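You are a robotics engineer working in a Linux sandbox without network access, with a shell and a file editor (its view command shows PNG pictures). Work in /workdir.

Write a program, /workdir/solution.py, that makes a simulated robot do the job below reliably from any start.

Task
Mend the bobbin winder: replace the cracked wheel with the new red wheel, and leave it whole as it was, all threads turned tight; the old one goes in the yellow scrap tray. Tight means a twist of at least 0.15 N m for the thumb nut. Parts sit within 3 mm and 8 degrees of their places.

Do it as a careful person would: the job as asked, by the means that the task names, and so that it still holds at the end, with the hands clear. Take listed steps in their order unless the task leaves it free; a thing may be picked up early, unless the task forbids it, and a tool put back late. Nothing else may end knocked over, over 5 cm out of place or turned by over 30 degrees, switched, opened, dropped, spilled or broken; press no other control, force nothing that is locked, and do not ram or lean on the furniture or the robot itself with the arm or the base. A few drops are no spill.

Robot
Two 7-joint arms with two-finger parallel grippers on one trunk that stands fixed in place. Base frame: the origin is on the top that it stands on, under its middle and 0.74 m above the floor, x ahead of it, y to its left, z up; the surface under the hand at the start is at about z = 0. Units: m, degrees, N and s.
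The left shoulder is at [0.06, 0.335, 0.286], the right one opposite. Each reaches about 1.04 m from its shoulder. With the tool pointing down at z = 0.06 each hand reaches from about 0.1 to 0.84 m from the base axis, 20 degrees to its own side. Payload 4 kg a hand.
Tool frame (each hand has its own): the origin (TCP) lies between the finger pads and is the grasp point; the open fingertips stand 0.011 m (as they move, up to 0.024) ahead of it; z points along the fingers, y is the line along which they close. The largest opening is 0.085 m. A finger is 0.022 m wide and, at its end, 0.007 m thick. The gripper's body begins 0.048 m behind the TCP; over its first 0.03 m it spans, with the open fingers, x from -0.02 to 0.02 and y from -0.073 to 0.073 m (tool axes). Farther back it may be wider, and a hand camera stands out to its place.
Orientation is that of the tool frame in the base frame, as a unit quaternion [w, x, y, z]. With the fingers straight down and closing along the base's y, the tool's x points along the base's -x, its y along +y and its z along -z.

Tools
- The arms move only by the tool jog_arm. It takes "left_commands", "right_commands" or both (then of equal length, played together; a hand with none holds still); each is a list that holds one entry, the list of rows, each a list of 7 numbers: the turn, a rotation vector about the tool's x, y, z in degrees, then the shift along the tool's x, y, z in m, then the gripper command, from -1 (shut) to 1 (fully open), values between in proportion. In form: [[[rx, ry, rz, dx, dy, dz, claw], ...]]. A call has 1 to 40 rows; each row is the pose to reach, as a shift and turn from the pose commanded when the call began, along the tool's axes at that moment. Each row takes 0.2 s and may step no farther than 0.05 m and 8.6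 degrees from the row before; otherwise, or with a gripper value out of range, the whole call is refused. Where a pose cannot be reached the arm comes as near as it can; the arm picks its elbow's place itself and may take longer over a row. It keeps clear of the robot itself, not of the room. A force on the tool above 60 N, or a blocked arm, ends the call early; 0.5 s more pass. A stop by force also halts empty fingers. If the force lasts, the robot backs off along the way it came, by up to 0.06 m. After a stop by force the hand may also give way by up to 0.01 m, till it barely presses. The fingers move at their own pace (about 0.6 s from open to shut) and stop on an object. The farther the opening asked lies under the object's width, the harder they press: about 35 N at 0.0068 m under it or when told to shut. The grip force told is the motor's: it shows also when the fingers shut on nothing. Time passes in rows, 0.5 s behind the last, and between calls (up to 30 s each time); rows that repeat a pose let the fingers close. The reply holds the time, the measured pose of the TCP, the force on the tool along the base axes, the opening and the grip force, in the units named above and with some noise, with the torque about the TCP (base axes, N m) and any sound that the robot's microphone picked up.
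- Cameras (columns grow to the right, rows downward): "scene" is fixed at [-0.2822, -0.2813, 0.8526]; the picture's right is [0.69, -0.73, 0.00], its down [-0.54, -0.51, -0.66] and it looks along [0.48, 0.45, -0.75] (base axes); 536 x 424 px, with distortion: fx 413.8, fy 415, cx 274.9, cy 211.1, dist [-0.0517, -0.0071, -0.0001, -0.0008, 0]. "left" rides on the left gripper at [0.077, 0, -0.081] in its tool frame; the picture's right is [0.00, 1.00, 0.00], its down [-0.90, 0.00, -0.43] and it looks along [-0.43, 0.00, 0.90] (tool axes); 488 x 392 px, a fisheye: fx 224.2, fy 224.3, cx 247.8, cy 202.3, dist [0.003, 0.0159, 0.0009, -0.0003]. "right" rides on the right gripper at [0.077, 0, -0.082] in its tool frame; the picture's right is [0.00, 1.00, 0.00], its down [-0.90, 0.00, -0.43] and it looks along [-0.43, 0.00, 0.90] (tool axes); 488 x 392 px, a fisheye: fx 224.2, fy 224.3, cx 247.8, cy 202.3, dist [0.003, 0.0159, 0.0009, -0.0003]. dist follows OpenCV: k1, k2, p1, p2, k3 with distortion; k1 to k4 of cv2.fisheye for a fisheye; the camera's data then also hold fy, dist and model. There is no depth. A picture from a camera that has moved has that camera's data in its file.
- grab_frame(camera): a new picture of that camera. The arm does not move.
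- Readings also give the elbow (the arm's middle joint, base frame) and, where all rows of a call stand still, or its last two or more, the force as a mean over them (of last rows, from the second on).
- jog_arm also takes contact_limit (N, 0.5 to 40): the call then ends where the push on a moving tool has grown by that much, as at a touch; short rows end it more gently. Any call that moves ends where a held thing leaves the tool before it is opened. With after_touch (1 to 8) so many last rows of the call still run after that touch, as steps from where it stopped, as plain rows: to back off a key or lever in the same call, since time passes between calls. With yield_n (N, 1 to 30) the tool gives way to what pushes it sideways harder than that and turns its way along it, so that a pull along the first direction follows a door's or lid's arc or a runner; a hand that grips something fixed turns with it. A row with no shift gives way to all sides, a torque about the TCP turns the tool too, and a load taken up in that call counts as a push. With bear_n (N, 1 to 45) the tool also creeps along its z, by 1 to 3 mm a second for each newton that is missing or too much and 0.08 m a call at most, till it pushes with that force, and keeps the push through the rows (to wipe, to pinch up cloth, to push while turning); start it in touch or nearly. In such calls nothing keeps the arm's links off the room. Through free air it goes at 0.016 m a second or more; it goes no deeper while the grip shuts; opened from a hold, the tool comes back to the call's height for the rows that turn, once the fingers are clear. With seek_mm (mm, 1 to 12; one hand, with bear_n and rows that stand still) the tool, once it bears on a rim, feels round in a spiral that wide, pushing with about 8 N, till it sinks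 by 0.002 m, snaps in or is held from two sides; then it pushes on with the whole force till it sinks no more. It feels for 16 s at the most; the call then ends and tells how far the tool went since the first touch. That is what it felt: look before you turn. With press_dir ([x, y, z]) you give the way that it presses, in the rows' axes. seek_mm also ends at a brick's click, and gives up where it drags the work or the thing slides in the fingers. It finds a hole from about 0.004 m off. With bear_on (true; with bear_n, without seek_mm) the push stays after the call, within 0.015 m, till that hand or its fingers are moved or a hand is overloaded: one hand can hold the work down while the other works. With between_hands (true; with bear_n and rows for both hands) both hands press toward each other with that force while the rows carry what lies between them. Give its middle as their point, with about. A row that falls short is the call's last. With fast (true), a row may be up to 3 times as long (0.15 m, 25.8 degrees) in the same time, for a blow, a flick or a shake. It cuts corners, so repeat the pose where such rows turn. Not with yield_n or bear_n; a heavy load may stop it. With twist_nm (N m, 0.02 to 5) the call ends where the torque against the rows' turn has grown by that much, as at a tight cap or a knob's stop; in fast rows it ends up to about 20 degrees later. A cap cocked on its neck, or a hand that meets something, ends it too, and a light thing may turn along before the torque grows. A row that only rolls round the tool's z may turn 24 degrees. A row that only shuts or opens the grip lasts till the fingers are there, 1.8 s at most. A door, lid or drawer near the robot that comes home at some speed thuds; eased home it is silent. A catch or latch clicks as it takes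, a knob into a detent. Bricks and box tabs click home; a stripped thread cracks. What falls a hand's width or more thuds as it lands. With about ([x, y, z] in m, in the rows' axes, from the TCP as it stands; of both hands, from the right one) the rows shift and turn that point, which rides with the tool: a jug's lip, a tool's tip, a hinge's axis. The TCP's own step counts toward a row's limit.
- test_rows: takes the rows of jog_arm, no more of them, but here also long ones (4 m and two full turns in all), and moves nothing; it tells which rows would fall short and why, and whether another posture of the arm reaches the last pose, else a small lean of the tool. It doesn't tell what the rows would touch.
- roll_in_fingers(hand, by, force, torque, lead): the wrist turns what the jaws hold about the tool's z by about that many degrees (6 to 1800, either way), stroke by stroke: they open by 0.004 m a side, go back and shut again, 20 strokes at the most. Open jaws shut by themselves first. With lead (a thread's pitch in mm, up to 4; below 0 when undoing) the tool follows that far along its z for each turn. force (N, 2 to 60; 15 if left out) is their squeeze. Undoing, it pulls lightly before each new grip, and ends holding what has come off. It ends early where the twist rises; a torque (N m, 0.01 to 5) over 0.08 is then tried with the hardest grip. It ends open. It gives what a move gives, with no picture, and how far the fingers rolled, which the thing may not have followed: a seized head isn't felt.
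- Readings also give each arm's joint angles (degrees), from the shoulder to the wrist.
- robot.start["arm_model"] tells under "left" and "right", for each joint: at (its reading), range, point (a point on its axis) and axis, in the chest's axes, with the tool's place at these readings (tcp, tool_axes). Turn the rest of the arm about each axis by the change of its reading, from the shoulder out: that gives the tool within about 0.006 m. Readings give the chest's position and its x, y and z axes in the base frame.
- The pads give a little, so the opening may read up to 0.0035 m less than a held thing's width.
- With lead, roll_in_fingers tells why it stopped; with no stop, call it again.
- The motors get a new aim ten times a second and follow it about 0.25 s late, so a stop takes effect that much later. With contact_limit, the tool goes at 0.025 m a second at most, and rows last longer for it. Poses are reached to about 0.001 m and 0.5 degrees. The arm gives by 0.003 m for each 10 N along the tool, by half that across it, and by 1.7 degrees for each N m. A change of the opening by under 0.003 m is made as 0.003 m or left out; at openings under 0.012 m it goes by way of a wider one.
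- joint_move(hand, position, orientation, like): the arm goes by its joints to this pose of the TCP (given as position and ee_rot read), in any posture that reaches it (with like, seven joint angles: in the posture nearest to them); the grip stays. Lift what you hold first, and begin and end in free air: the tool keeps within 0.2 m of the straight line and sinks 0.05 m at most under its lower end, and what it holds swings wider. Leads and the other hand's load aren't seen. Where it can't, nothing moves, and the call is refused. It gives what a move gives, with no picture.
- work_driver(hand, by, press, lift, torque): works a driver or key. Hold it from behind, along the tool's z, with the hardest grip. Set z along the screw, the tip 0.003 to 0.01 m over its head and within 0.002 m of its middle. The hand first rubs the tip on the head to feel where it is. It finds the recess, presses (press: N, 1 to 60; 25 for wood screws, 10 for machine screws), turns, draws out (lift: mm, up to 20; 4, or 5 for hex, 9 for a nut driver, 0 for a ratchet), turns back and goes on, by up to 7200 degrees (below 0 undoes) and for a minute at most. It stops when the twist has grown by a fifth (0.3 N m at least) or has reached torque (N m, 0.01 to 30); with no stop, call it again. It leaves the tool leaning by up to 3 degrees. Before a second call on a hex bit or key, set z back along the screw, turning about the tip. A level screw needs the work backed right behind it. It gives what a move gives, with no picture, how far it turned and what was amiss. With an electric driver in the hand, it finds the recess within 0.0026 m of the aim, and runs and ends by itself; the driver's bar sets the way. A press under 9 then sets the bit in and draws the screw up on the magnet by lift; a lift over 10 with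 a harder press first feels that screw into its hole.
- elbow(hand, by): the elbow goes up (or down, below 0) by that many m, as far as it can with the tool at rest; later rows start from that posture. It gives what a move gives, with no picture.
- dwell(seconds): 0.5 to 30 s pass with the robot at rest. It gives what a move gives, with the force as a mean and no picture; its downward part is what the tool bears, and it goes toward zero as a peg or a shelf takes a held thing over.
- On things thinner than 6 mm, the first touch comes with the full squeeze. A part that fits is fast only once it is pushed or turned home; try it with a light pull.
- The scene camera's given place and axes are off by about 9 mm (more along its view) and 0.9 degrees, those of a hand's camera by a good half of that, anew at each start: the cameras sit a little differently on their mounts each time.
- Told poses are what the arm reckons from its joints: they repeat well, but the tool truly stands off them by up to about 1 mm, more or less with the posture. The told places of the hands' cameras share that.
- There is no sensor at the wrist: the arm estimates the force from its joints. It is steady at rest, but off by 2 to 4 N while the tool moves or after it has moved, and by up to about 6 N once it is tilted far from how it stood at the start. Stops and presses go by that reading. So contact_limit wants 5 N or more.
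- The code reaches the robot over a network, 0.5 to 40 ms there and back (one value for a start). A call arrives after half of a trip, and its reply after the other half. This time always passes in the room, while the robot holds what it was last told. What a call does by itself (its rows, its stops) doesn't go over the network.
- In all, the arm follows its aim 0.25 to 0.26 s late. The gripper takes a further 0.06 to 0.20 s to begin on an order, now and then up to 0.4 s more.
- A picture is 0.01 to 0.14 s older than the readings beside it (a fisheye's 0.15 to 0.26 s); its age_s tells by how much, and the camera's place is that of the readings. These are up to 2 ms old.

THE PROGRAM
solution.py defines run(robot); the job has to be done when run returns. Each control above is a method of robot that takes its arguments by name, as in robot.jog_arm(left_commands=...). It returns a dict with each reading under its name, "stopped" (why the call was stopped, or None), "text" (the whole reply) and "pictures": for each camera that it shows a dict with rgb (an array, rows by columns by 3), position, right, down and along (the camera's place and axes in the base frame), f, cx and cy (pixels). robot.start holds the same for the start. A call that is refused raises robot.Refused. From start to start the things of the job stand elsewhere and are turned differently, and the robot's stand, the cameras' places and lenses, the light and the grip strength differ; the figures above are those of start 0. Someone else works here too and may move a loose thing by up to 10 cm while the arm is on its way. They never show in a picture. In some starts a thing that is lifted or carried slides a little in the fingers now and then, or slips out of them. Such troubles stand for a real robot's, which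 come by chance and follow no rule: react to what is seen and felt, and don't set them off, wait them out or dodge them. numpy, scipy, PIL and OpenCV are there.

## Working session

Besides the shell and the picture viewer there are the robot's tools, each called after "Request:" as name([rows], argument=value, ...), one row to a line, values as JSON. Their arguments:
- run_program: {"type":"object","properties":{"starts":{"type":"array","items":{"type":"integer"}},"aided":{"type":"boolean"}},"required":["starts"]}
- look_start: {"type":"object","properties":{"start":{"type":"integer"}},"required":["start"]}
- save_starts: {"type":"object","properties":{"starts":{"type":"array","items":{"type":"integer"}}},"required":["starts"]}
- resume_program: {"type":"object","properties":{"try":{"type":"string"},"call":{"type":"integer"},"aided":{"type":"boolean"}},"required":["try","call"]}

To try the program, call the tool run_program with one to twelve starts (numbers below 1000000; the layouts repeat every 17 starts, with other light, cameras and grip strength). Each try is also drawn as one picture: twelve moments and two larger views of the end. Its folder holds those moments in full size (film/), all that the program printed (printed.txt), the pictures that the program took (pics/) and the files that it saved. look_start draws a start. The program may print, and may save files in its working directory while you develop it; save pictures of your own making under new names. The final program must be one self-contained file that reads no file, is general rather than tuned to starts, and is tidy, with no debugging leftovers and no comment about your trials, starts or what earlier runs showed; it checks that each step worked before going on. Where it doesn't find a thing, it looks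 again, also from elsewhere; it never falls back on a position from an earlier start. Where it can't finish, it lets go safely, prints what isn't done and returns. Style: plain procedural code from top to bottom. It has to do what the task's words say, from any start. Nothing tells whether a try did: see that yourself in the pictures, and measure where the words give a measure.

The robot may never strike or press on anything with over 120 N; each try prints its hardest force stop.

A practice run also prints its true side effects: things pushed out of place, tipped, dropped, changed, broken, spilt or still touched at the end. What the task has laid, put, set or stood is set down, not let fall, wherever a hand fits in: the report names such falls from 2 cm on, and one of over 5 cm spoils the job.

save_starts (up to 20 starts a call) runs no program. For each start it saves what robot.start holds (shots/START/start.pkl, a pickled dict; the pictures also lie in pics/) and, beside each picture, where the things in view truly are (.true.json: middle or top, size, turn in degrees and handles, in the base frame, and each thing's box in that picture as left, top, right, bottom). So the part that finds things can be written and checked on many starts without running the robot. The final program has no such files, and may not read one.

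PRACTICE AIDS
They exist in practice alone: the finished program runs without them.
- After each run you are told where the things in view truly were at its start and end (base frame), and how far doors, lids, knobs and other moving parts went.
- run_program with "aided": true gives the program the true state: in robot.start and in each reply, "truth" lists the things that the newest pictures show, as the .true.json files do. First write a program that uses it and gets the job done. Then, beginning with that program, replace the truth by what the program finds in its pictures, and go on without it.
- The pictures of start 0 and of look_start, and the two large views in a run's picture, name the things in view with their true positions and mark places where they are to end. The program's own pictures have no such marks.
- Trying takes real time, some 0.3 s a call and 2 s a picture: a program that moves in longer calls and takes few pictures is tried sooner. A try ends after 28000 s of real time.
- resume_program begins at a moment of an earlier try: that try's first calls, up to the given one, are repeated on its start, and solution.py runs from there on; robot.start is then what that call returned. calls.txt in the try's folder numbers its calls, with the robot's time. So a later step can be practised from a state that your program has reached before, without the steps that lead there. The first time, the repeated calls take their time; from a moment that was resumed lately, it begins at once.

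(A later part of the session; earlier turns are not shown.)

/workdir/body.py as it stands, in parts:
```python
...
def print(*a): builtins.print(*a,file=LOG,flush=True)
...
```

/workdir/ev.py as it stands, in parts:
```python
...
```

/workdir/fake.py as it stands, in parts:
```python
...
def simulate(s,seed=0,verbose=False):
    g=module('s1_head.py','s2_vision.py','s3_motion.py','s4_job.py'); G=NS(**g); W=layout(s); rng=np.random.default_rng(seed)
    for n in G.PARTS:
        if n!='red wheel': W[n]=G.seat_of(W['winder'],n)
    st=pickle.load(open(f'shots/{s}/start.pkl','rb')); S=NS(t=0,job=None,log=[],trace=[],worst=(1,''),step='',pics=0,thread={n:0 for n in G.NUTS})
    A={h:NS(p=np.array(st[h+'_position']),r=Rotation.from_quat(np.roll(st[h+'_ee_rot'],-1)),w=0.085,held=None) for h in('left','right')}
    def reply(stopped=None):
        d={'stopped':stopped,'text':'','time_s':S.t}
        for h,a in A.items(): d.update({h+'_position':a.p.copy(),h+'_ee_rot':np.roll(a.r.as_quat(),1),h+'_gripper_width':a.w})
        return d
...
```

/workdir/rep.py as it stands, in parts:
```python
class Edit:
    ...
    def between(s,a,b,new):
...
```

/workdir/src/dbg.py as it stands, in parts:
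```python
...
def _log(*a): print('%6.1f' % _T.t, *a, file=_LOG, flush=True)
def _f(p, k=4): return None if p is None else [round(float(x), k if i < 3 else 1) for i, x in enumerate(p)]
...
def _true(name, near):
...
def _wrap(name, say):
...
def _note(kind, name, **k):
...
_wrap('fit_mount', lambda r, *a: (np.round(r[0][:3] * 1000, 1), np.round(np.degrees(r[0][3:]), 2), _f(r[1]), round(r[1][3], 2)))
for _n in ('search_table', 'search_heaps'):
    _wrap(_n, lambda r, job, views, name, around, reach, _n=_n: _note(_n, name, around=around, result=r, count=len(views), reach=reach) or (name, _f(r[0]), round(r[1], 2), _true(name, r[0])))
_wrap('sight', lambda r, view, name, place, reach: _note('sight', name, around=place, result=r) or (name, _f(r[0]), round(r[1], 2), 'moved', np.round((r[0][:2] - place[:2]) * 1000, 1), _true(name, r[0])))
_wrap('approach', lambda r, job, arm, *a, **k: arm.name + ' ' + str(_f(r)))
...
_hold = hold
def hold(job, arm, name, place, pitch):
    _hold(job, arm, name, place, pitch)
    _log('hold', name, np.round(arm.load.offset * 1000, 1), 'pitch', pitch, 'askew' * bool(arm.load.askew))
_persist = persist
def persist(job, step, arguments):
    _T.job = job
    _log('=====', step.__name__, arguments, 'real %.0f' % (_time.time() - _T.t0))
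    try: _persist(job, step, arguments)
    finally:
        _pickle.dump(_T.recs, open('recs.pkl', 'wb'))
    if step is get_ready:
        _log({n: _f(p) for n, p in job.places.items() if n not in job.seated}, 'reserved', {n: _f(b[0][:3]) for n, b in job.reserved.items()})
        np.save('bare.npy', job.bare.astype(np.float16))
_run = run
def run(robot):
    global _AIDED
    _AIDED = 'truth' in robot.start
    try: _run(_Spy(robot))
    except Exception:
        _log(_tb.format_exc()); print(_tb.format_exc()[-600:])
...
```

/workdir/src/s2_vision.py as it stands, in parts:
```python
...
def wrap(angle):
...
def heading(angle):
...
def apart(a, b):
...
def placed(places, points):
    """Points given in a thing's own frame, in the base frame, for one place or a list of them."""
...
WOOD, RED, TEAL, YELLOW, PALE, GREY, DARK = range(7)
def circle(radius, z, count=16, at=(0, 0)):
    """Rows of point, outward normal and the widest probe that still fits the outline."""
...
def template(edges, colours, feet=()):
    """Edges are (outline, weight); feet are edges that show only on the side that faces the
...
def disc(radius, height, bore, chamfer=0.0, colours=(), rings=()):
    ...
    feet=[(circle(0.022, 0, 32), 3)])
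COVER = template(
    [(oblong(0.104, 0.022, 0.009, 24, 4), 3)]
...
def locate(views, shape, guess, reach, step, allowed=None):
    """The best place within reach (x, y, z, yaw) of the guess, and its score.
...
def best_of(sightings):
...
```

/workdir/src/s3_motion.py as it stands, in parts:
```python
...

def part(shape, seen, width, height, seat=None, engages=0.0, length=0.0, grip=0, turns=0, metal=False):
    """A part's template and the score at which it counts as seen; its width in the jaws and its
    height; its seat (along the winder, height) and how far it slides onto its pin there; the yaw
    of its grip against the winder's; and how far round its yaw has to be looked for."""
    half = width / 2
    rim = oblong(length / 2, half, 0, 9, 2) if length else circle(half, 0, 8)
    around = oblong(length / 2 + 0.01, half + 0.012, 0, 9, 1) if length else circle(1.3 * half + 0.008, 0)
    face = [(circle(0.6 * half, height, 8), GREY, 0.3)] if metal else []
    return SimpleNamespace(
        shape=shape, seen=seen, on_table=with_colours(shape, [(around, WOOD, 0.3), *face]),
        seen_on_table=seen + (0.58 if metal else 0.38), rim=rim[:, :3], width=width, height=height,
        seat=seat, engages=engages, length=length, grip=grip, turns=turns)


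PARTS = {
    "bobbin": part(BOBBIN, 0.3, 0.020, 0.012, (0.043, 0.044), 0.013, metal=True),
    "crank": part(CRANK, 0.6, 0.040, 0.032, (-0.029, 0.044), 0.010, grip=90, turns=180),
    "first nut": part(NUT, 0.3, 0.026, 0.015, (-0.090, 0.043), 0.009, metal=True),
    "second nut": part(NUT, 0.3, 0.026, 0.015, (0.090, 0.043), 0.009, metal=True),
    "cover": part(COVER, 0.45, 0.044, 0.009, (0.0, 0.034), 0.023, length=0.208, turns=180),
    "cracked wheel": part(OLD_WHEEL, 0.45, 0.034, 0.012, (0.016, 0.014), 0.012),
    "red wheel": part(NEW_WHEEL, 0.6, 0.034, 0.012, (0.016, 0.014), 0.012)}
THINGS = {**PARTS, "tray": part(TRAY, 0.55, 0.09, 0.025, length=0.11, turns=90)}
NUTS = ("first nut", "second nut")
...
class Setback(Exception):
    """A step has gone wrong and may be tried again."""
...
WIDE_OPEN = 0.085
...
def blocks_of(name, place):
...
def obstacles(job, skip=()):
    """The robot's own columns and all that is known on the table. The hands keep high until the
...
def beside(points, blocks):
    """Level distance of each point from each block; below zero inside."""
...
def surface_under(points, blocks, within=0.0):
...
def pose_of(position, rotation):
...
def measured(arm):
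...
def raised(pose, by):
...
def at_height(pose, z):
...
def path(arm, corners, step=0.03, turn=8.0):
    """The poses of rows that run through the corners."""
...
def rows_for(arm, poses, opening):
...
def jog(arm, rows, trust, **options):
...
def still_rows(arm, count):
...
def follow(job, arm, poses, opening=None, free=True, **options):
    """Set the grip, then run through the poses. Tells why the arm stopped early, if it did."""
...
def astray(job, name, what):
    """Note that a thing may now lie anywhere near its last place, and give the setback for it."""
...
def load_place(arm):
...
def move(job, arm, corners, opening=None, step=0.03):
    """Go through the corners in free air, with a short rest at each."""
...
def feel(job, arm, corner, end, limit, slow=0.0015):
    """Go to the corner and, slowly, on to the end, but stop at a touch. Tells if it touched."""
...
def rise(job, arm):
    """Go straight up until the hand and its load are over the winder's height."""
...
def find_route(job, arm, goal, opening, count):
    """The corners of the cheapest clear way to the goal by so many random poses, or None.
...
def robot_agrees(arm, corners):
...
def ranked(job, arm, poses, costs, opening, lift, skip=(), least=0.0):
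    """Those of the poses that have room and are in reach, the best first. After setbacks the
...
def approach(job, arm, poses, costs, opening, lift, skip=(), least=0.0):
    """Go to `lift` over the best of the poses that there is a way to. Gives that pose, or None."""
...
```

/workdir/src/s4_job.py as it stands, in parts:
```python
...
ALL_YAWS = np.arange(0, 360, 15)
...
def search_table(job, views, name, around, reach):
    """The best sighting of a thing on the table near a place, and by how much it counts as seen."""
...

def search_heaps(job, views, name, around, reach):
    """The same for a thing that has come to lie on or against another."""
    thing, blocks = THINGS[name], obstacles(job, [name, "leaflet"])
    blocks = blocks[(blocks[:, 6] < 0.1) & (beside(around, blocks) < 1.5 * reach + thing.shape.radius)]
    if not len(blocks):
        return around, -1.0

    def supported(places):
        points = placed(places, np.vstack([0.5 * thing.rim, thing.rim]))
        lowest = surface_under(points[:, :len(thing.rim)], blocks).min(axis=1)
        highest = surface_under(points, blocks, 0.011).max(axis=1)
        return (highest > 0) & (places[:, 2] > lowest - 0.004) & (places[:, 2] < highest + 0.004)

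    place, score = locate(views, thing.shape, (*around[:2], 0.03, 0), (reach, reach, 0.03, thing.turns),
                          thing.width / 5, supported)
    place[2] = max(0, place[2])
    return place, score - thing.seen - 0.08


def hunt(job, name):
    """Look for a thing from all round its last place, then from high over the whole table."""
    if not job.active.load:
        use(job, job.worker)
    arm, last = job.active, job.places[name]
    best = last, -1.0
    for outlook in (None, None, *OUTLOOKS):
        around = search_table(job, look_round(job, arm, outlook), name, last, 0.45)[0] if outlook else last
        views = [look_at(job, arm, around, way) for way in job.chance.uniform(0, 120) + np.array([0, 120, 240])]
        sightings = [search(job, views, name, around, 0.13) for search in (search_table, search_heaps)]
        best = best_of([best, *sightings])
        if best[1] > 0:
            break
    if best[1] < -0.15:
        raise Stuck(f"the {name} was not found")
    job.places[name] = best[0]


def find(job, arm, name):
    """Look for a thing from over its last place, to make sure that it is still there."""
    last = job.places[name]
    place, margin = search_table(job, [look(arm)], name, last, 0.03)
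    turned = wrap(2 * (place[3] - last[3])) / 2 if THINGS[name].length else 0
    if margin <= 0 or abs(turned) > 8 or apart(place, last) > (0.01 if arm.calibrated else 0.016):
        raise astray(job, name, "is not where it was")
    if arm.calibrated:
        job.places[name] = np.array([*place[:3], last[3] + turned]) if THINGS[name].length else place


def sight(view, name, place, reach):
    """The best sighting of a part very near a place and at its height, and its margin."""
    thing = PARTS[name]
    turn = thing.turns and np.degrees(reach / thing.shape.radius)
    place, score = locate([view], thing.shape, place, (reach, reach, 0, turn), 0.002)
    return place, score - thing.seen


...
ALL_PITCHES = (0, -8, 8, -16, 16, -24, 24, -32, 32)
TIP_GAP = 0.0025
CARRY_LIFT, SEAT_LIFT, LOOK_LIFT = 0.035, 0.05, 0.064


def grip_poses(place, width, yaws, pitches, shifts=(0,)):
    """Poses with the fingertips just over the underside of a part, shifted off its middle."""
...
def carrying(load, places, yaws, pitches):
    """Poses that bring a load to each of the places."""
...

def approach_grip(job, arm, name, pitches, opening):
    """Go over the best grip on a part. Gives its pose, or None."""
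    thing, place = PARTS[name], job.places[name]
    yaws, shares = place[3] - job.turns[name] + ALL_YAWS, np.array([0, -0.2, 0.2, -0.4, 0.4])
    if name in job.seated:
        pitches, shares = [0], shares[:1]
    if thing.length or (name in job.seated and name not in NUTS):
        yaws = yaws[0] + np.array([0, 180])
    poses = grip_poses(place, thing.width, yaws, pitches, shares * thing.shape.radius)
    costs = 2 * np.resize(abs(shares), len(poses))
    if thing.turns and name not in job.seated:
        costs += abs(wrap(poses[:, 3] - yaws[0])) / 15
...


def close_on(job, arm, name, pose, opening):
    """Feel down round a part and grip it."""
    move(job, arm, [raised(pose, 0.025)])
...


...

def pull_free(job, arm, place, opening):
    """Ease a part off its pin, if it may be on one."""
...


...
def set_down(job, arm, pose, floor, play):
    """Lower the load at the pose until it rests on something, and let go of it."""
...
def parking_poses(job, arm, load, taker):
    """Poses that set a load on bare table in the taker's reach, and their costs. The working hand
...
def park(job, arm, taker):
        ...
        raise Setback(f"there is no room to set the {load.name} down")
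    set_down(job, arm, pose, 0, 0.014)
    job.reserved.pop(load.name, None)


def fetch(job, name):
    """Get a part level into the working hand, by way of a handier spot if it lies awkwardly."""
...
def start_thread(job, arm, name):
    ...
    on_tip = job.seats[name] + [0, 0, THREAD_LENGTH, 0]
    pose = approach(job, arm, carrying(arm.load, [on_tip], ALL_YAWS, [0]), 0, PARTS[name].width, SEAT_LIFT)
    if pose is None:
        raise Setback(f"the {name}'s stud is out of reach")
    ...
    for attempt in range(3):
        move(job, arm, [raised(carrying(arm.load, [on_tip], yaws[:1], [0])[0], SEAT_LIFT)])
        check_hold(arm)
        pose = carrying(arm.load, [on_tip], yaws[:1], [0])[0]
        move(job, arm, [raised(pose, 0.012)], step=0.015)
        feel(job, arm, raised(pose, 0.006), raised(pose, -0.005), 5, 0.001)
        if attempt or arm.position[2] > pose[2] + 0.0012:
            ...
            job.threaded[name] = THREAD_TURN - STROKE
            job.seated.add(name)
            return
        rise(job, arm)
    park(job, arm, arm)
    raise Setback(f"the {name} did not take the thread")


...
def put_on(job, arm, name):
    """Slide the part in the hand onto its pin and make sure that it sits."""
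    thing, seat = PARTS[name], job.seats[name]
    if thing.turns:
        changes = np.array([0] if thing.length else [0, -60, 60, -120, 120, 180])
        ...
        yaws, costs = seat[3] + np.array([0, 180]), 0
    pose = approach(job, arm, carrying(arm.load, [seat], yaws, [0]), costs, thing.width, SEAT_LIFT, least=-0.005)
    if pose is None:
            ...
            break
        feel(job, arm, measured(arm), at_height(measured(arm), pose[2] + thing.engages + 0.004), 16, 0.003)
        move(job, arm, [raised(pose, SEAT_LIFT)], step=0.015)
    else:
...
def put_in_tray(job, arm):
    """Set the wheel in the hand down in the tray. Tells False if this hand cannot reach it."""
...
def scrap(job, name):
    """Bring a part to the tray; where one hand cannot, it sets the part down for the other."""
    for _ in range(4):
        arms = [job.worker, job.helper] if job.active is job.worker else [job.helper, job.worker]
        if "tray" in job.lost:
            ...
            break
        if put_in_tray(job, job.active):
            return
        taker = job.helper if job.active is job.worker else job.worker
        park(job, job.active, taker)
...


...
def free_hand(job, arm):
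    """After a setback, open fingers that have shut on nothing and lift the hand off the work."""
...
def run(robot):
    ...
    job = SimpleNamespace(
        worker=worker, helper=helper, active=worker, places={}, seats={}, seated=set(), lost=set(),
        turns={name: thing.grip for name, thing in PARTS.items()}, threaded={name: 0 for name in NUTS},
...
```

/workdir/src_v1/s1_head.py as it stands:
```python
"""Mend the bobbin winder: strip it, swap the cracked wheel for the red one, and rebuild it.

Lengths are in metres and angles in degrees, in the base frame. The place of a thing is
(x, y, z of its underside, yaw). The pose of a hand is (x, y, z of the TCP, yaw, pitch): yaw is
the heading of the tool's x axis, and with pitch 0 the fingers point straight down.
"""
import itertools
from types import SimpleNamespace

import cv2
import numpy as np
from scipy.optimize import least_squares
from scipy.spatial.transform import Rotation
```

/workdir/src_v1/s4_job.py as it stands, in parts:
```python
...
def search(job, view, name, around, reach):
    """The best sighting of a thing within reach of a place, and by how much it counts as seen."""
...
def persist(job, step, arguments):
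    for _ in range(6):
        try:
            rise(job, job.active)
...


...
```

```bash
cd /workdir; cat rep.py; cp -r src src_v2; cat > /tmp/e1.py <<'E'
from rep import Edit
e=Edit('s2_vision.py')
e.between('def template(','def disc(','''def template(edges, colours, feet=()):
    """Edges and feet are (outline, weight), at the top and at the bottom of a wall; they show where
    the wall or the face beside it is turned to the camera. Colours are (outline, colour, weight)."""
    outlines = [(rows, weight, 1) for rows, weight in edges] + [(rows, weight, -1) for rows, weight in feet]
    rows = np.vstack([rows for rows, _, _ in outlines])
    return SimpleNamespace(
        points=rows[:, :3], walls=rows[:, 3:6], across=rows[:, 3:6], spans=rows[:, 6],
        faces=np.vstack([np.tile([0, 0, up], (len(r), 1)) for r, _, up in outlines]),
        weights=np.concatenate([np.full(len(r), weight / len(r)) for r, weight, _ in outlines]),
        colours=colours, radius=np.hypot(rows[:, 0], rows[:, 1]).max())


''')
e('''def leaning(rows, foot):''','''def tipped(radius, height, colour, tilt, handle=None):
    """A disc, maybe with a handle, tipped about the y axis through its middle and resting on z = 0."""
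    edges, colours = [(circle(radius, height / 2, 20), 1)], [(circle(0.6 * radius, 0, 8), colour, 0.3)]
    if handle:
        edges.append((circle(0.0047, 0.026, 8, (handle, 0)), 0.3))
        colours.append((circle(0.002, 0.018, 4, (handle, 0)), YELLOW, 0.15))
    shape = template(edges, colours, feet=[(circle(radius, -height / 2, 20), 1)])
    turn = Rotation.from_euler("y", tilt, degrees=True).apply
    middle = np.array([0, 0, -turn(shape.points)[:, 2].min()])
    return SimpleNamespace(**{
        **vars(shape), "tilt": tilt, "middle": middle, "points": turn(shape.points) + middle,
        "walls": turn(shape.walls), "faces": turn(shape.faces), "across": turn(shape.walls + shape.faces) / 2 ** 0.5,
        "colours": [(turn(rows[:, :3]) + middle, hue, weight) for rows, hue, weight in colours]})


def leaning(rows, foot):''')
e('''    probes = shape.normals *''','''    probes = shape.across *''')
e('''    facing = np.einsum("ijk,ijk->ij", outer - inner, view.position - outer) > 0
    weights = shape.weights * (facing | ~shape.is_foot)
''','''    camera = placed(places * [0, 0, 0, -1], [[1, 0, 0], [0, 1, 0], [0, 0, 1]]).transpose(0, 2, 1)
    camera = np.einsum("ijk,ik->ij", camera, view.position - places[:, :3])
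    facing = lambda normals: camera @ normals.T > np.sum(shape.points * normals, axis=1)
    weights = shape.weights * (facing(shape.walls) | facing(shape.faces))
''')
E
python3 /tmp/e1.py; python3 - <<'E'
from ev import *
# check the camera-in-own-frame formula
pl=np.array([[0.1,0.2,0.01,30.]]); cam=np.array([0.3,0.1,0.25])
c=placed(pl*[0,0,0,-1],[[1,0,0],[0,1,0],[0,0,1]]).transpose(0,2,1); c=np.einsum('ijk,ik->ij',c,cam-pl[:,:3])
print(placed(pl[0],c))
E
```

```text
class Edit:
    def __init__(s,p): s.p='/workdir/src/'+p; s.s=open(s.p).read()
    def __call__(s,a,b):
        assert s.s.count(a)==1,(s.s.count(a),a); s.s=s.s.replace(a,b); open(s.p,'w').write(s.s)
    def between(s,a,b,new):
        i=s.s.index(a); j=s.s.index(b,i); s.s=s.s[:i]+new+s.s[j:]; open(s.p,'w').write(s.s)
[[0.3  0.1  0.25]]
```

```bash
cd /workdir; cat > /tmp/e2.py <<'E'
from rep import Edit
e=Edit('s2_vision.py')
e.between('    camera = placed(places * [0, 0, 0, -1]','    facing = lambda','''    (c, s), (x, y, z) = heading(places[:, 3]).T, (view.position - places[:, :3]).T
    camera = np.column_stack([c * x + s * y, c * y - s * x, z])
''')
e('''COVER = template(''','''TIPPED = {
    "bobbin": [tipped(0.0102, 0.011, YELLOW, tilt) for tilt in (45, 90)],
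    "nut": [tipped(0.013, 0.014, GREY, tilt) for tilt in (45, 90)],
    "old wheel": [tipped(0.017, 0.012, DARK, tilt) for tilt in (45, 90)],
    "new wheel": [tipped(0.017, 0.012, RED, tilt) for tilt in (45, 90)],
    "crank": [tipped(0.022, 0.01, DARK, tilt, handle) for tilt, handle in ((45, None), (95, 0.0145), (144, -0.0145))]}
COVER = template(''')
e=Edit('s3_motion.py')
e('''grip=0, turns=0, metal=False):''','''grip=0, turns=0, metal=False,
         tipped=()):''')
e('''seat=seat, engages=engages, length=length, grip=grip, turns=turns)''','''seat=seat, engages=engages, length=length, grip=grip, turns=turns, tipped=tipped)''')
e('''(0.043, 0.044), 0.013, metal=True)''','''(0.043, 0.044), 0.013, metal=True, tipped=TIPPED["bobbin"])''')
e('''grip=90, turns=180)''','''grip=90, turns=180, tipped=TIPPED["crank"])''')
e('''(-0.090, 0.043), 0.009, metal=True)''','''(-0.090, 0.043), 0.009, metal=True, tipped=TIPPED["nut"])''')
e('''(0.090, 0.043), 0.009, metal=True)''','''(0.090, 0.043), 0.009, metal=True, tipped=TIPPED["nut"])''')
e('''OLD_WHEEL, 0.45, 0.034, 0.012, (0.016, 0.014), 0.012)''','''OLD_WHEEL, 0.45, 0.034, 0.012, (0.016, 0.014), 0.012, tipped=TIPPED["old wheel"])''')
e('''NEW_WHEEL, 0.6, 0.034, 0.012, (0.016, 0.014), 0.012)''','''NEW_WHEEL, 0.6, 0.034, 0.012, (0.016, 0.014), 0.012, tipped=TIPPED["new wheel"])''')
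e=Edit('s4_job.py')
e.between('def search_heaps(','def hunt(','''def search_heaps(job, views, name, around, reach, shape, anywhere=False):
    """The best sighting of a shape that lies on or against another thing, or maybe on the table."""
    thing, blocks = THINGS[name], obstacles(job, [name, "leaflet"])
    blocks = blocks[(blocks[:, 6] < 0.1) & (beside(around, blocks) < 1.5 * reach + shape.radius)]
    blocks = np.vstack([blocks, [9, 9, 0, 0, 0, 0, 0]])

    def supported(places):
        points = placed(places, np.vstack([0.5 * thing.rim, thing.rim]))
        lowest = surface_under(points[:, :len(thing.rim)], blocks).min(axis=1)
        highest = surface_under(points, blocks, 0.011).max(axis=1)
        return (anywhere | (highest > 0)) & (places[:, 2] > lowest - 0.004) & (places[:, 2] < highest + 0.004)

    turns = thing.turns if shape is thing.shape else 180
    place, score = locate(views, shape, (*around[:2], 0.03, 0), (reach, reach, 0.03, turns), thing.width / 5, supported)
    place[2] = max(0, place[2])
    return place, score


def search_all(job, views, name, around):
    """The best sighting of a thing however it lies: its place, its margin and its tilt."""
    thing = THINGS[name]
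    place, margin = search_table(job, views, name, around, 0.13)
    sightings = [(place, margin, 0)]
    if name in PARTS:
        place, score = search_heaps(job, views, name, around, 0.13, thing.shape)
        sightings.append((place, score - thing.seen - 0.08, 0))
    for shape in thing.tipped:
        place, score = search_heaps(job, views, name, around, 0.13, shape, shape.tilt >= 90)
        sightings.append((place, score - 0.7, shape.tilt))
    return best_of(sightings)


''')
e('''    best = last, -1.0
''','''    best = last, -1.0, 0
''')
e('''        sightings = [search(job, views, name, around, 0.13) for search in (search_table, search_heaps)]
        best = best_of([best, *sightings])
''','''        best = best_of([best, search_all(job, views, name, around)])
''')
e('''    job.places[name] = best[0]
''','''    job.places[name], _, job.tilts[name] = best
''')
e.between('    turned = wrap(2 * (place[3] - last[3])) / 2 if','def sight(','''    turned = wrap(2 * (place[3] - last[3])) / 2 if name == "cover" else 0
    if margin <= 0 or abs(turned) > 8 or apart(place, last) > (0.01 if arm.calibrated and name in PARTS else 0.018):
        raise astray(job, name, "is not where it was")
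    if arm.calibrated:
        job.places[name] = np.array([*place[:3], last[3] + turned]) if THINGS[name].length else place


''')
e('''TIP_GAP = 0.0025
CARRY_LIFT, SEAT_LIFT, LOOK_LIFT = 0.035, 0.05, 0.064
''','''PITCH_RANGE = (-32, 62)
TIP_GAP = 0.0025
PIN_GAP, CARRY_LIFT, SEAT_LIFT, LOOK_LIFT = 0.013, 0.03, 0.05, 0.064
''')
e.between('def approach_grip(','def close_on(','''def righting_pitch(poses, place, tilt):
    """The pitch to which a hand has to swing so that a tipped part falls flat out of its fingers."""
    return poses[..., 4] + max(0, tilt - 30) * np.cos(np.radians(poses[..., 3] - place[3]))


def approach_grip(job, arm, name, pitches, opening):
    """Go over the best grip on a part. Gives its pose, or None."""
    thing, place, tilt = PARTS[name], job.places[name], job.tilts.get(name, 0)
    yaws, shares = place[3] - (0 if tilt else job.turns[name]) + ALL_YAWS, np.array([0, -0.2, 0.2, -0.4, 0.4])
    if name in job.seated:
        pitches, shares = [0], shares[:1]
    if tilt or thing.length or (name in job.seated and name not in NUTS):
        yaws = yaws[0] + np.array([0, 180])
    poses = grip_poses(place, thing.width, yaws, ALL_PITCHES if tilt else pitches, shares * thing.shape.radius)
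    costs = 2 * np.resize(abs(shares), len(poses))
    if tilt:
        swing = righting_pitch(poses, place, tilt)
        costs += abs(swing) / 30 + abs(swing - np.clip(swing, *PITCH_RANGE)) / 8
    elif thing.turns and name not in job.seated:
        costs += abs(wrap(poses[:, 3] - yaws[0])) / 15
    return approach(job, arm, poses, costs, opening, SEAT_LIFT if name in job.seated else LOOK_LIFT, [name], -0.002)


''')
e('''    if name in job.seated:
        job.seated.remove(name)
        job.turns[name] = arm.load.turn
    move(job, arm, [at_height(pose_of(*arm.aim), pose[2] + CARRY_LIFT + arm.load.droop)], step=0.012)
''','''    lift = CARRY_LIFT + arm.load.droop
    if name in job.seated:
        job.seated.remove(name)
        job.turns[name], lift = arm.load.turn, thing.engages + PIN_GAP
    move(job, arm, [at_height(pose_of(*arm.aim), pose[2] + lift)], step=0.012)
''')
e.between('def hold(','def pull_free(','''def hold(job, arm, name, place, pitch):
    """Note that the hand now has the part that was at the place, centred by the jaws. A part that
    lay tipped, or on or against another, sits askew: it has to be set down and taken afresh."""
    thing, tilt = PARTS[name], job.tilts.pop(name, 0)
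    del job.places[name]
    turn = wrap(place[3] - measured(arm)[3])
    heaped = place[2] > 0.002 or beside(placed(place, thing.rim), obstacles(job)).min() < 0.002
    askew = name in job.lost and (heaped or tilt > 0)
    point, droop = place[:3], 0.005 + askew * (0.005 + thing.length / 10)
    if tilt:
        point, droop = point + [0, 0, thing.width / 2 * np.sin(np.radians(tilt))], thing.width / 2 + 0.01
        pitch = np.clip(righting_pitch(measured(arm), place, tilt), *PITCH_RANGE)
    arm.load = SimpleNamespace(
        name=name, offset=arm.rotation.inv().apply(point - arm.position) * [1, 0, 1], pitch=pitch,
        turn=180 * round(turn / 180) if thing.length else turn, askew=askew, droop=droop)
    job.lost.discard(name)


''')
e('''    set_down(job, arm, pose, 0, 0.014)
    job.reserved.pop(load.name, None)
''','''    set_down(job, arm, pose, 0, 0.014)
    job.reserved.pop(load.name, None)
    if load.askew:
        job.lost.add(load.name)
''')
e('''    pose = approach(job, arm, carrying(arm.load, [on_tip], ALL_YAWS, [0]), 0, PARTS[name].width, SEAT_LIFT)
''','''    pose = approach(job, arm, carrying(arm.load, [on_tip], ALL_YAWS, [0]), 0, PARTS[name].width, 0.003 + PIN_GAP)
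''')
e('''[on_tip], yaws[:1], [0])[0], SEAT_LIFT)])''','''[on_tip], yaws[:1], [0])[0], 0.003 + PIN_GAP)])''')
e('''        move(job, arm, [raised(pose, 0.012)], step=0.015)
        feel(job, arm, raised(pose, 0.006)''','''        move(job, arm, [raised(pose, 0.011)], step=0.015)
        feel(job, arm, raised(pose, 0.006)''')
e('''            job.seated.add(name)
            return
        rise(job, arm)
''','''            job.seated.add(name)
            return
''')
e('''    thing, seat = PARTS[name], job.seats[name]
    if thing.turns:''','''    thing, seat, lift = PARTS[name], job.seats[name], PARTS[name].engages + PIN_GAP
    if thing.turns:''')
e('''costs, thing.width, SEAT_LIFT, least=-0.005)''','''costs, thing.width, lift, least=-0.005)''')
e('''pose[2] + thing.engages + 0.004), 16, 0.003)
        move(job, arm, [raised(pose, SEAT_LIFT)], step=0.015)''','''pose[2] + thing.engages + 0.004), 16, 0.003)
        move(job, arm, [raised(pose, lift)], step=0.015)''')
e('''        if put_in_tray(job, job.active):
            return
''','''        if job.active.load.askew:
            park(job, job.active, job.active)
            continue
        if put_in_tray(job, job.active):
            return
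''')
e('''    for _ in range(4):
        arms = [job.worker''','''    for _ in range(6):
        arms = [job.worker''')
e('''seated=set(), lost=set(),''','''seated=set(), lost=set(), tilts={},''')
e=Edit('dbg.py')
e.between("for _n in ('search_table', 'search_heaps'):","_wrap('sight'","""_wrap('search_table', lambda r, job, views, name, around, reach: _note('search_table', name, around=around, result=r, count=len(views), reach=reach) or (name, _f(r[0]), round(r[1], 2), _true(name, r[0])))
_wrap('search_heaps', lambda r, job, views, name, around, reach, shape, *a: (name, getattr(shape, 'tilt', 0), _f(r[0]), round(r[1], 2), _true(name, r[0])[-40:]))
_wrap('search_all', lambda r, job, views, name, around: _note('search_all', name, around=around, result=r, count=len(views)) or (name, r[2], _f(r[0]), round(r[1], 2), _true(name, r[0])))
""")
e("""'pitch', pitch, 'askew'""","""'pitch', pitch, '->', round(float(arm.load.pitch)), 'askew'""")
E
python3 /tmp/e2.py
cat > src/harness.py <<'E'


# ================= practice harness: drops parts on purpose to exercise the recovery (not part of the final program)
def _truth_of(job, name):
    arm = job.active
    arm.robot.grab_frame(camera=arm.name)
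    return _true(name, job.places.get(name, np.zeros(4)))
def _drop(job, name, mode, rng):
    arm = job.worker
    fetch(job, name)
    thing, load = PARTS[name], arm.load
    if mode == 'route':
        seat = job.seats[name] if name != 'red wheel' or 'cover' not in job.seated else job.seats['bobbin']
        yaws = seat[3] - load.turn + np.array([0] if thing.turns else [0, 180])
        poses = ranked(job, arm, carrying(load, [seat], yaws, [0]), 0, thing.width, thing.engages + PIN_GAP, least=-0.005)
        corners = find_route(job, arm, raised(poses[0], thing.engages + PIN_GAP), arm.width, 300)
        if corners is None or not robot_agrees(arm, corners): raise Setback('harness: no route')
        poses = path(arm, [pose_of(*arm.aim), *corners], 0.022)
        near = [i for i in range(len(poses)) if beside(poses[i], blocks_of('winder', job.places['winder'])[:1])[0] < 0.015]
        i = max(0, rng.choice(near) - 1)
        follow(job, arm, poses[:max(0, i - 10)])
        poses = poses[max(0, i - 10):i + 3]; rows = rows_for(arm, poses, 0)
        arm.opening = thing.width + 0.02
        for r in rows[-3:]: r[6] = 2 * arm.opening / WIDE_OPEN - 1
        jog(arm, rows, 0.4)
    else:
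        load.pitch = rng.uniform(45, 62); load.droop = 0.025
        poses, costs = parking_poses(job, arm, load, arm)
        if approach(job, arm, poses, costs + rng.random(len(costs)), thing.width + 0.016, rng.uniform(0.03, 0.07), least=0.008) is None: raise Setback('harness: no spot')
        arm.opening = thing.width + 0.02
        jog(arm, still_rows(arm, 3), 0.4)
    place = load_place(arm); place[2] = min(place[2], surface_under(place, obstacles(job)))
    job.places[name], arm.load = place, None
    job.lost.add(name); _log('DROPPED', name, mode, _f(load_place_last[0]) if 0 else _f(place), 'from z', round(arm.position[2], 3))
def _cycles(job):
    rng = np.random.default_rng(int(abs(job.places['winder'][0]) * 1e7)); out = []
    names = [n for n in _HARNESS['names']]
    for cycle in range(_HARNESS['cycles']):
        if not names: break
        name, mode = names[rng.integers(len(names))], _HARNESS['modes'][rng.integers(len(_HARNESS['modes']))]
        if name in ('cover', 'cracked wheel') and mode == 'tilt': mode = 'route'
        try:
            persist(job, _drop, (name, mode, rng))
            t0 = _T.t
            persist(job, take_off, (name,))
            tr = _truth_of(job, name)
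            _log('RESULT', name, mode, 'setbacks', job.setbacks, 'took %.0f' % (_T.t - t0), tr)
            out.append('.' if ' tilt 0 ' in tr else 'f' if 'tilt 180' in tr else '?')
        except Stuck as e:
            _log('RESULT', name, mode, 'STUCK', e); out.append('X'); names.remove(name)
            if job.active.load: break
            free_hand(job, job.active)
    print(''.join(out))
_HARNESS = dict(steps=4, cycles=10, names=['bobbin', 'crank', 'first nut', 'red wheel'], modes=['route', 'tilt'])
STEPS = STEPS[:_HARNESS['steps']] + [('harness', _cycles, ())]
E
cat > build.sh <<'E'
#!/bin/bash
cd /workdir/src; cat s1_head.py s2_vision.py s3_motion.py s4_job.py > ../solution.py
[ "$1" = final ] || cat dbg.py >> ../solution.py
[ "$1" = harness ] && cat harness.py >> ../solution.py
cd ..; python3 -c "compile(open('solution.py').read(),'s','exec')" && wc -l solution.py
E
./build.sh; cat fa.sh; sed -n 1,200p fake.py | grep -n 'search_\|locate\|hunt'
```

```text
1504 solution.py
#!/bin/bash
# fa.sh seed : all layouts offline
python3 fake.py $(for i in 0 1 2 3 4 5 6 7 8; do echo $i:$1; done) > v/a.txt 2>&1 &
python3 fake.py $(for i in 9 10 11 12 13 14 15 16; do echo $i:$1; done) > v/b.txt 2>&1; wait
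cat v/a.txt v/b.txt | cut -c1-${W:-200}
python3 mont.py v/m.png 6 0.6 v/f_{0,1,2,3,4,5,6,7,8,9,10,11,12,13,14,15,16}_$1.png
74:    def locate(views,shape,*a,**k): return (W['winder'] if shape is G.WINDER else W['leaflet']).copy(),2
75:    def search_table(job,views,name,around,reach):
83:    g.update(look=look,locate=locate,search_table=search_table,search_heaps=lambda job,v,n,a,r:(a,-1),map_bare_table=bare,fit_mount=lambda v,w:(np.zeros(6),w),
```

```bash
cd /workdir; sed -i 's/search_heaps=lambda job,v,n,a,r:(a,-1)/search_heaps=lambda job,v,n,a,*r:(a,-1)/' fake.py; time ./fa.sh 1; ./build.sh harness
```

```text
0 1 OK t 603 cpu 3/7 pics 19 gap (0.0022, 'scrap', [0.147, -0.136, 0.029, 45.0, -7.0]) downs ['rbob', 'rcra', 'rfir', 'rsec', 'rcov', 'rcra']
1 1 OK t 645 cpu 3/9 pics 23 gap (0.0025, 'scrap', [0.421, -0.499, 0.029, 15.0, 0.0]) downs ['lbob', 'lcra', 'lfir', 'lsec', 'lcov', 'lcra', 'rcra']
2 1 OK t 617 cpu 2/6 pics 19 gap (0.0018, 'scrap', [0.364, -0.373, 0.029, -60.0, 14.0]) downs ['lbob', 'lcra', 'lfir', 'lsec', 'lcov', 'lcra']
3 1 OK t 605 cpu 3/7 pics 19 gap (0.0022, 'scrap', [0.147, -0.136, 0.029, 45.0, -7.0]) downs ['rbob', 'rcra', 'rfir', 'rsec', 'rcov', 'rcra']
4 1 OK t 618 cpu 3/7 pics 22 gap (0.0039, 'scrap', [0.196, -0.365, 0.03, -45.0, -0.0]) downs ['lbob', 'lcra', 'lfir', 'lsec', 'lcov', 'lcra']
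5 1 OK t 656 cpu 4/9 pics 29 gap (0.0022, 'scrap', [0.386, -0.333, 0.029, -60.0, 7.0]) downs ['lbob', 'lcra', 'lfir', 'lsec', 'lcov', 'lcra', 'lbob']
6 1 OK t 642 cpu 3/8 pics 20 gap (0.0025, 'scrap', [0.421, -0.499, 0.029, 15.0, 0.0]) downs ['lbob', 'lcra', 'lfir', 'lsec', 'lcov', 'lcra', 'rcra']
7 1 OK t 632 cpu 3/9 pics 20 gap (0.0025, 'scrap', [0.421, -0.499, 0.029, 15.0, -0.0]) downs ['lbob', 'lcra', 'lfir', 'lsec', 'lcov', 'lcra', 'rcra']
8 1 OK t 643 cpu 3/9 pics 23 gap (0.0025, 'scrap', [0.421, -0.499, 0.029, 15.0, 0.0]) downs ['lbob', 'lcra', 'lfir', 'lsec', 'lcov', 'lcra', 'rcra']
9 1 OK t 631 cpu 3/9 pics 20 gap (0.0025, 'scrap', [0.421, -0.499, 0.029, 15.0, 0.0]) downs ['lbob', 'lcra', 'lfir', 'lsec', 'lcov', 'lcra', 'rcra']
10 1 OK t 620 cpu 3/7 pics 22 gap (0.0039, 'scrap', [0.233, -0.113, 0.03, 105.0, 0.0]) downs ['rbob', 'rcra', 'rfir', 'rsec', 'rcov', 'rcra']
11 1 FAIL t 739 cpu 5/15 pics 50 gap (-0.0044, 'put_back', [0.333, -0.325, 0.027, -16.53, -0.0]) downs ['lbob', 'lcra', 'lfir', 'lsec', 'lcov', 'lcra', 'rcra', 'lred', 'lsec']
     MOVED first nut [    0.066    -0.178     0.    -3273.888]
     SETBACK put_back ('first nut',) the first nut is not where it was
     SLIP second nut [    0.312    -0.36      0.    -3214.115]
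     SETBACK put_back ('second nut',) the second nut slipped out of the fingers
     SLIP second nut [    0.333    -0.325     0.    -2931.339]
     SETBACK put_back ('second nut',) the second nut slipped out of the fingers
     SETBACK put_back ('second nut',) the second nut is caught
     out of reach left [  0.333  -0.325   0.101 163.47    0.   ]
     out of reach left [  0.333  -0.325   0.111 163.47    0.   ]
     out of reach left [  0.333  -0.325   0.12  163.47    0.   ]
     out of reach left [  0.333  -0.325   0.12  163.47    0.   ]
     Stopped because the second nut is caught. Not done: fit the second nut; fit the crank; fit the bobbin.
12 1 OK t 640 cpu 3/9 pics 20 gap (0.0025, 'scrap', [0.421, -0.499, 0.029, 15.0, 0.0]) downs ['lbob', 'lcra', 'lfir', 'lsec', 'lcov', 'lcra', 'rcra']
13 1 OK t 662 cpu 4/11 pics 26 gap (0.0025, 'scrap', [0.421, -0.499, 0.029, 15.0, -0.0]) downs ['lbob', 'lcra', 'lfir', 'lsec', 'lcov', 'lcra', 'rcra']
14 1 OK t 605 cpu 3/7 pics 19 gap (0.0022, 'scrap', [0.147, -0.136, 0.029, 45.0, -7.0]) downs ['rbob', 'rcra', 'rfir', 'rsec', 'rcov', 'rcra']
15 1 OK t 607 cpu 3/6 pics 19 gap (0.0018, 'scrap', [0.286, -0.41, 0.029, 255.0, 14.0]) downs ['lbob', 'lcra', 'lfir', 'lsec', 'lcov', 'lcra']
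16 1 OK t 663 cpu 3/7 pics 25 gap (0.0018, 'scrap', [0.309, -0.403, 0.029, -75.0, 14.0]) downs ['lbob', 'lcra', 'lfir', 'lsec', 'lcov', 'lcra']
     no route 150 left [ 0.125  0.078  0.062 19.809  0.   ] [  0.294  -0.316   0.092 285.      0.   ]
1559 solution.py
real	1m11.470s
user	2m11.078s
sys	0m8.278s
```

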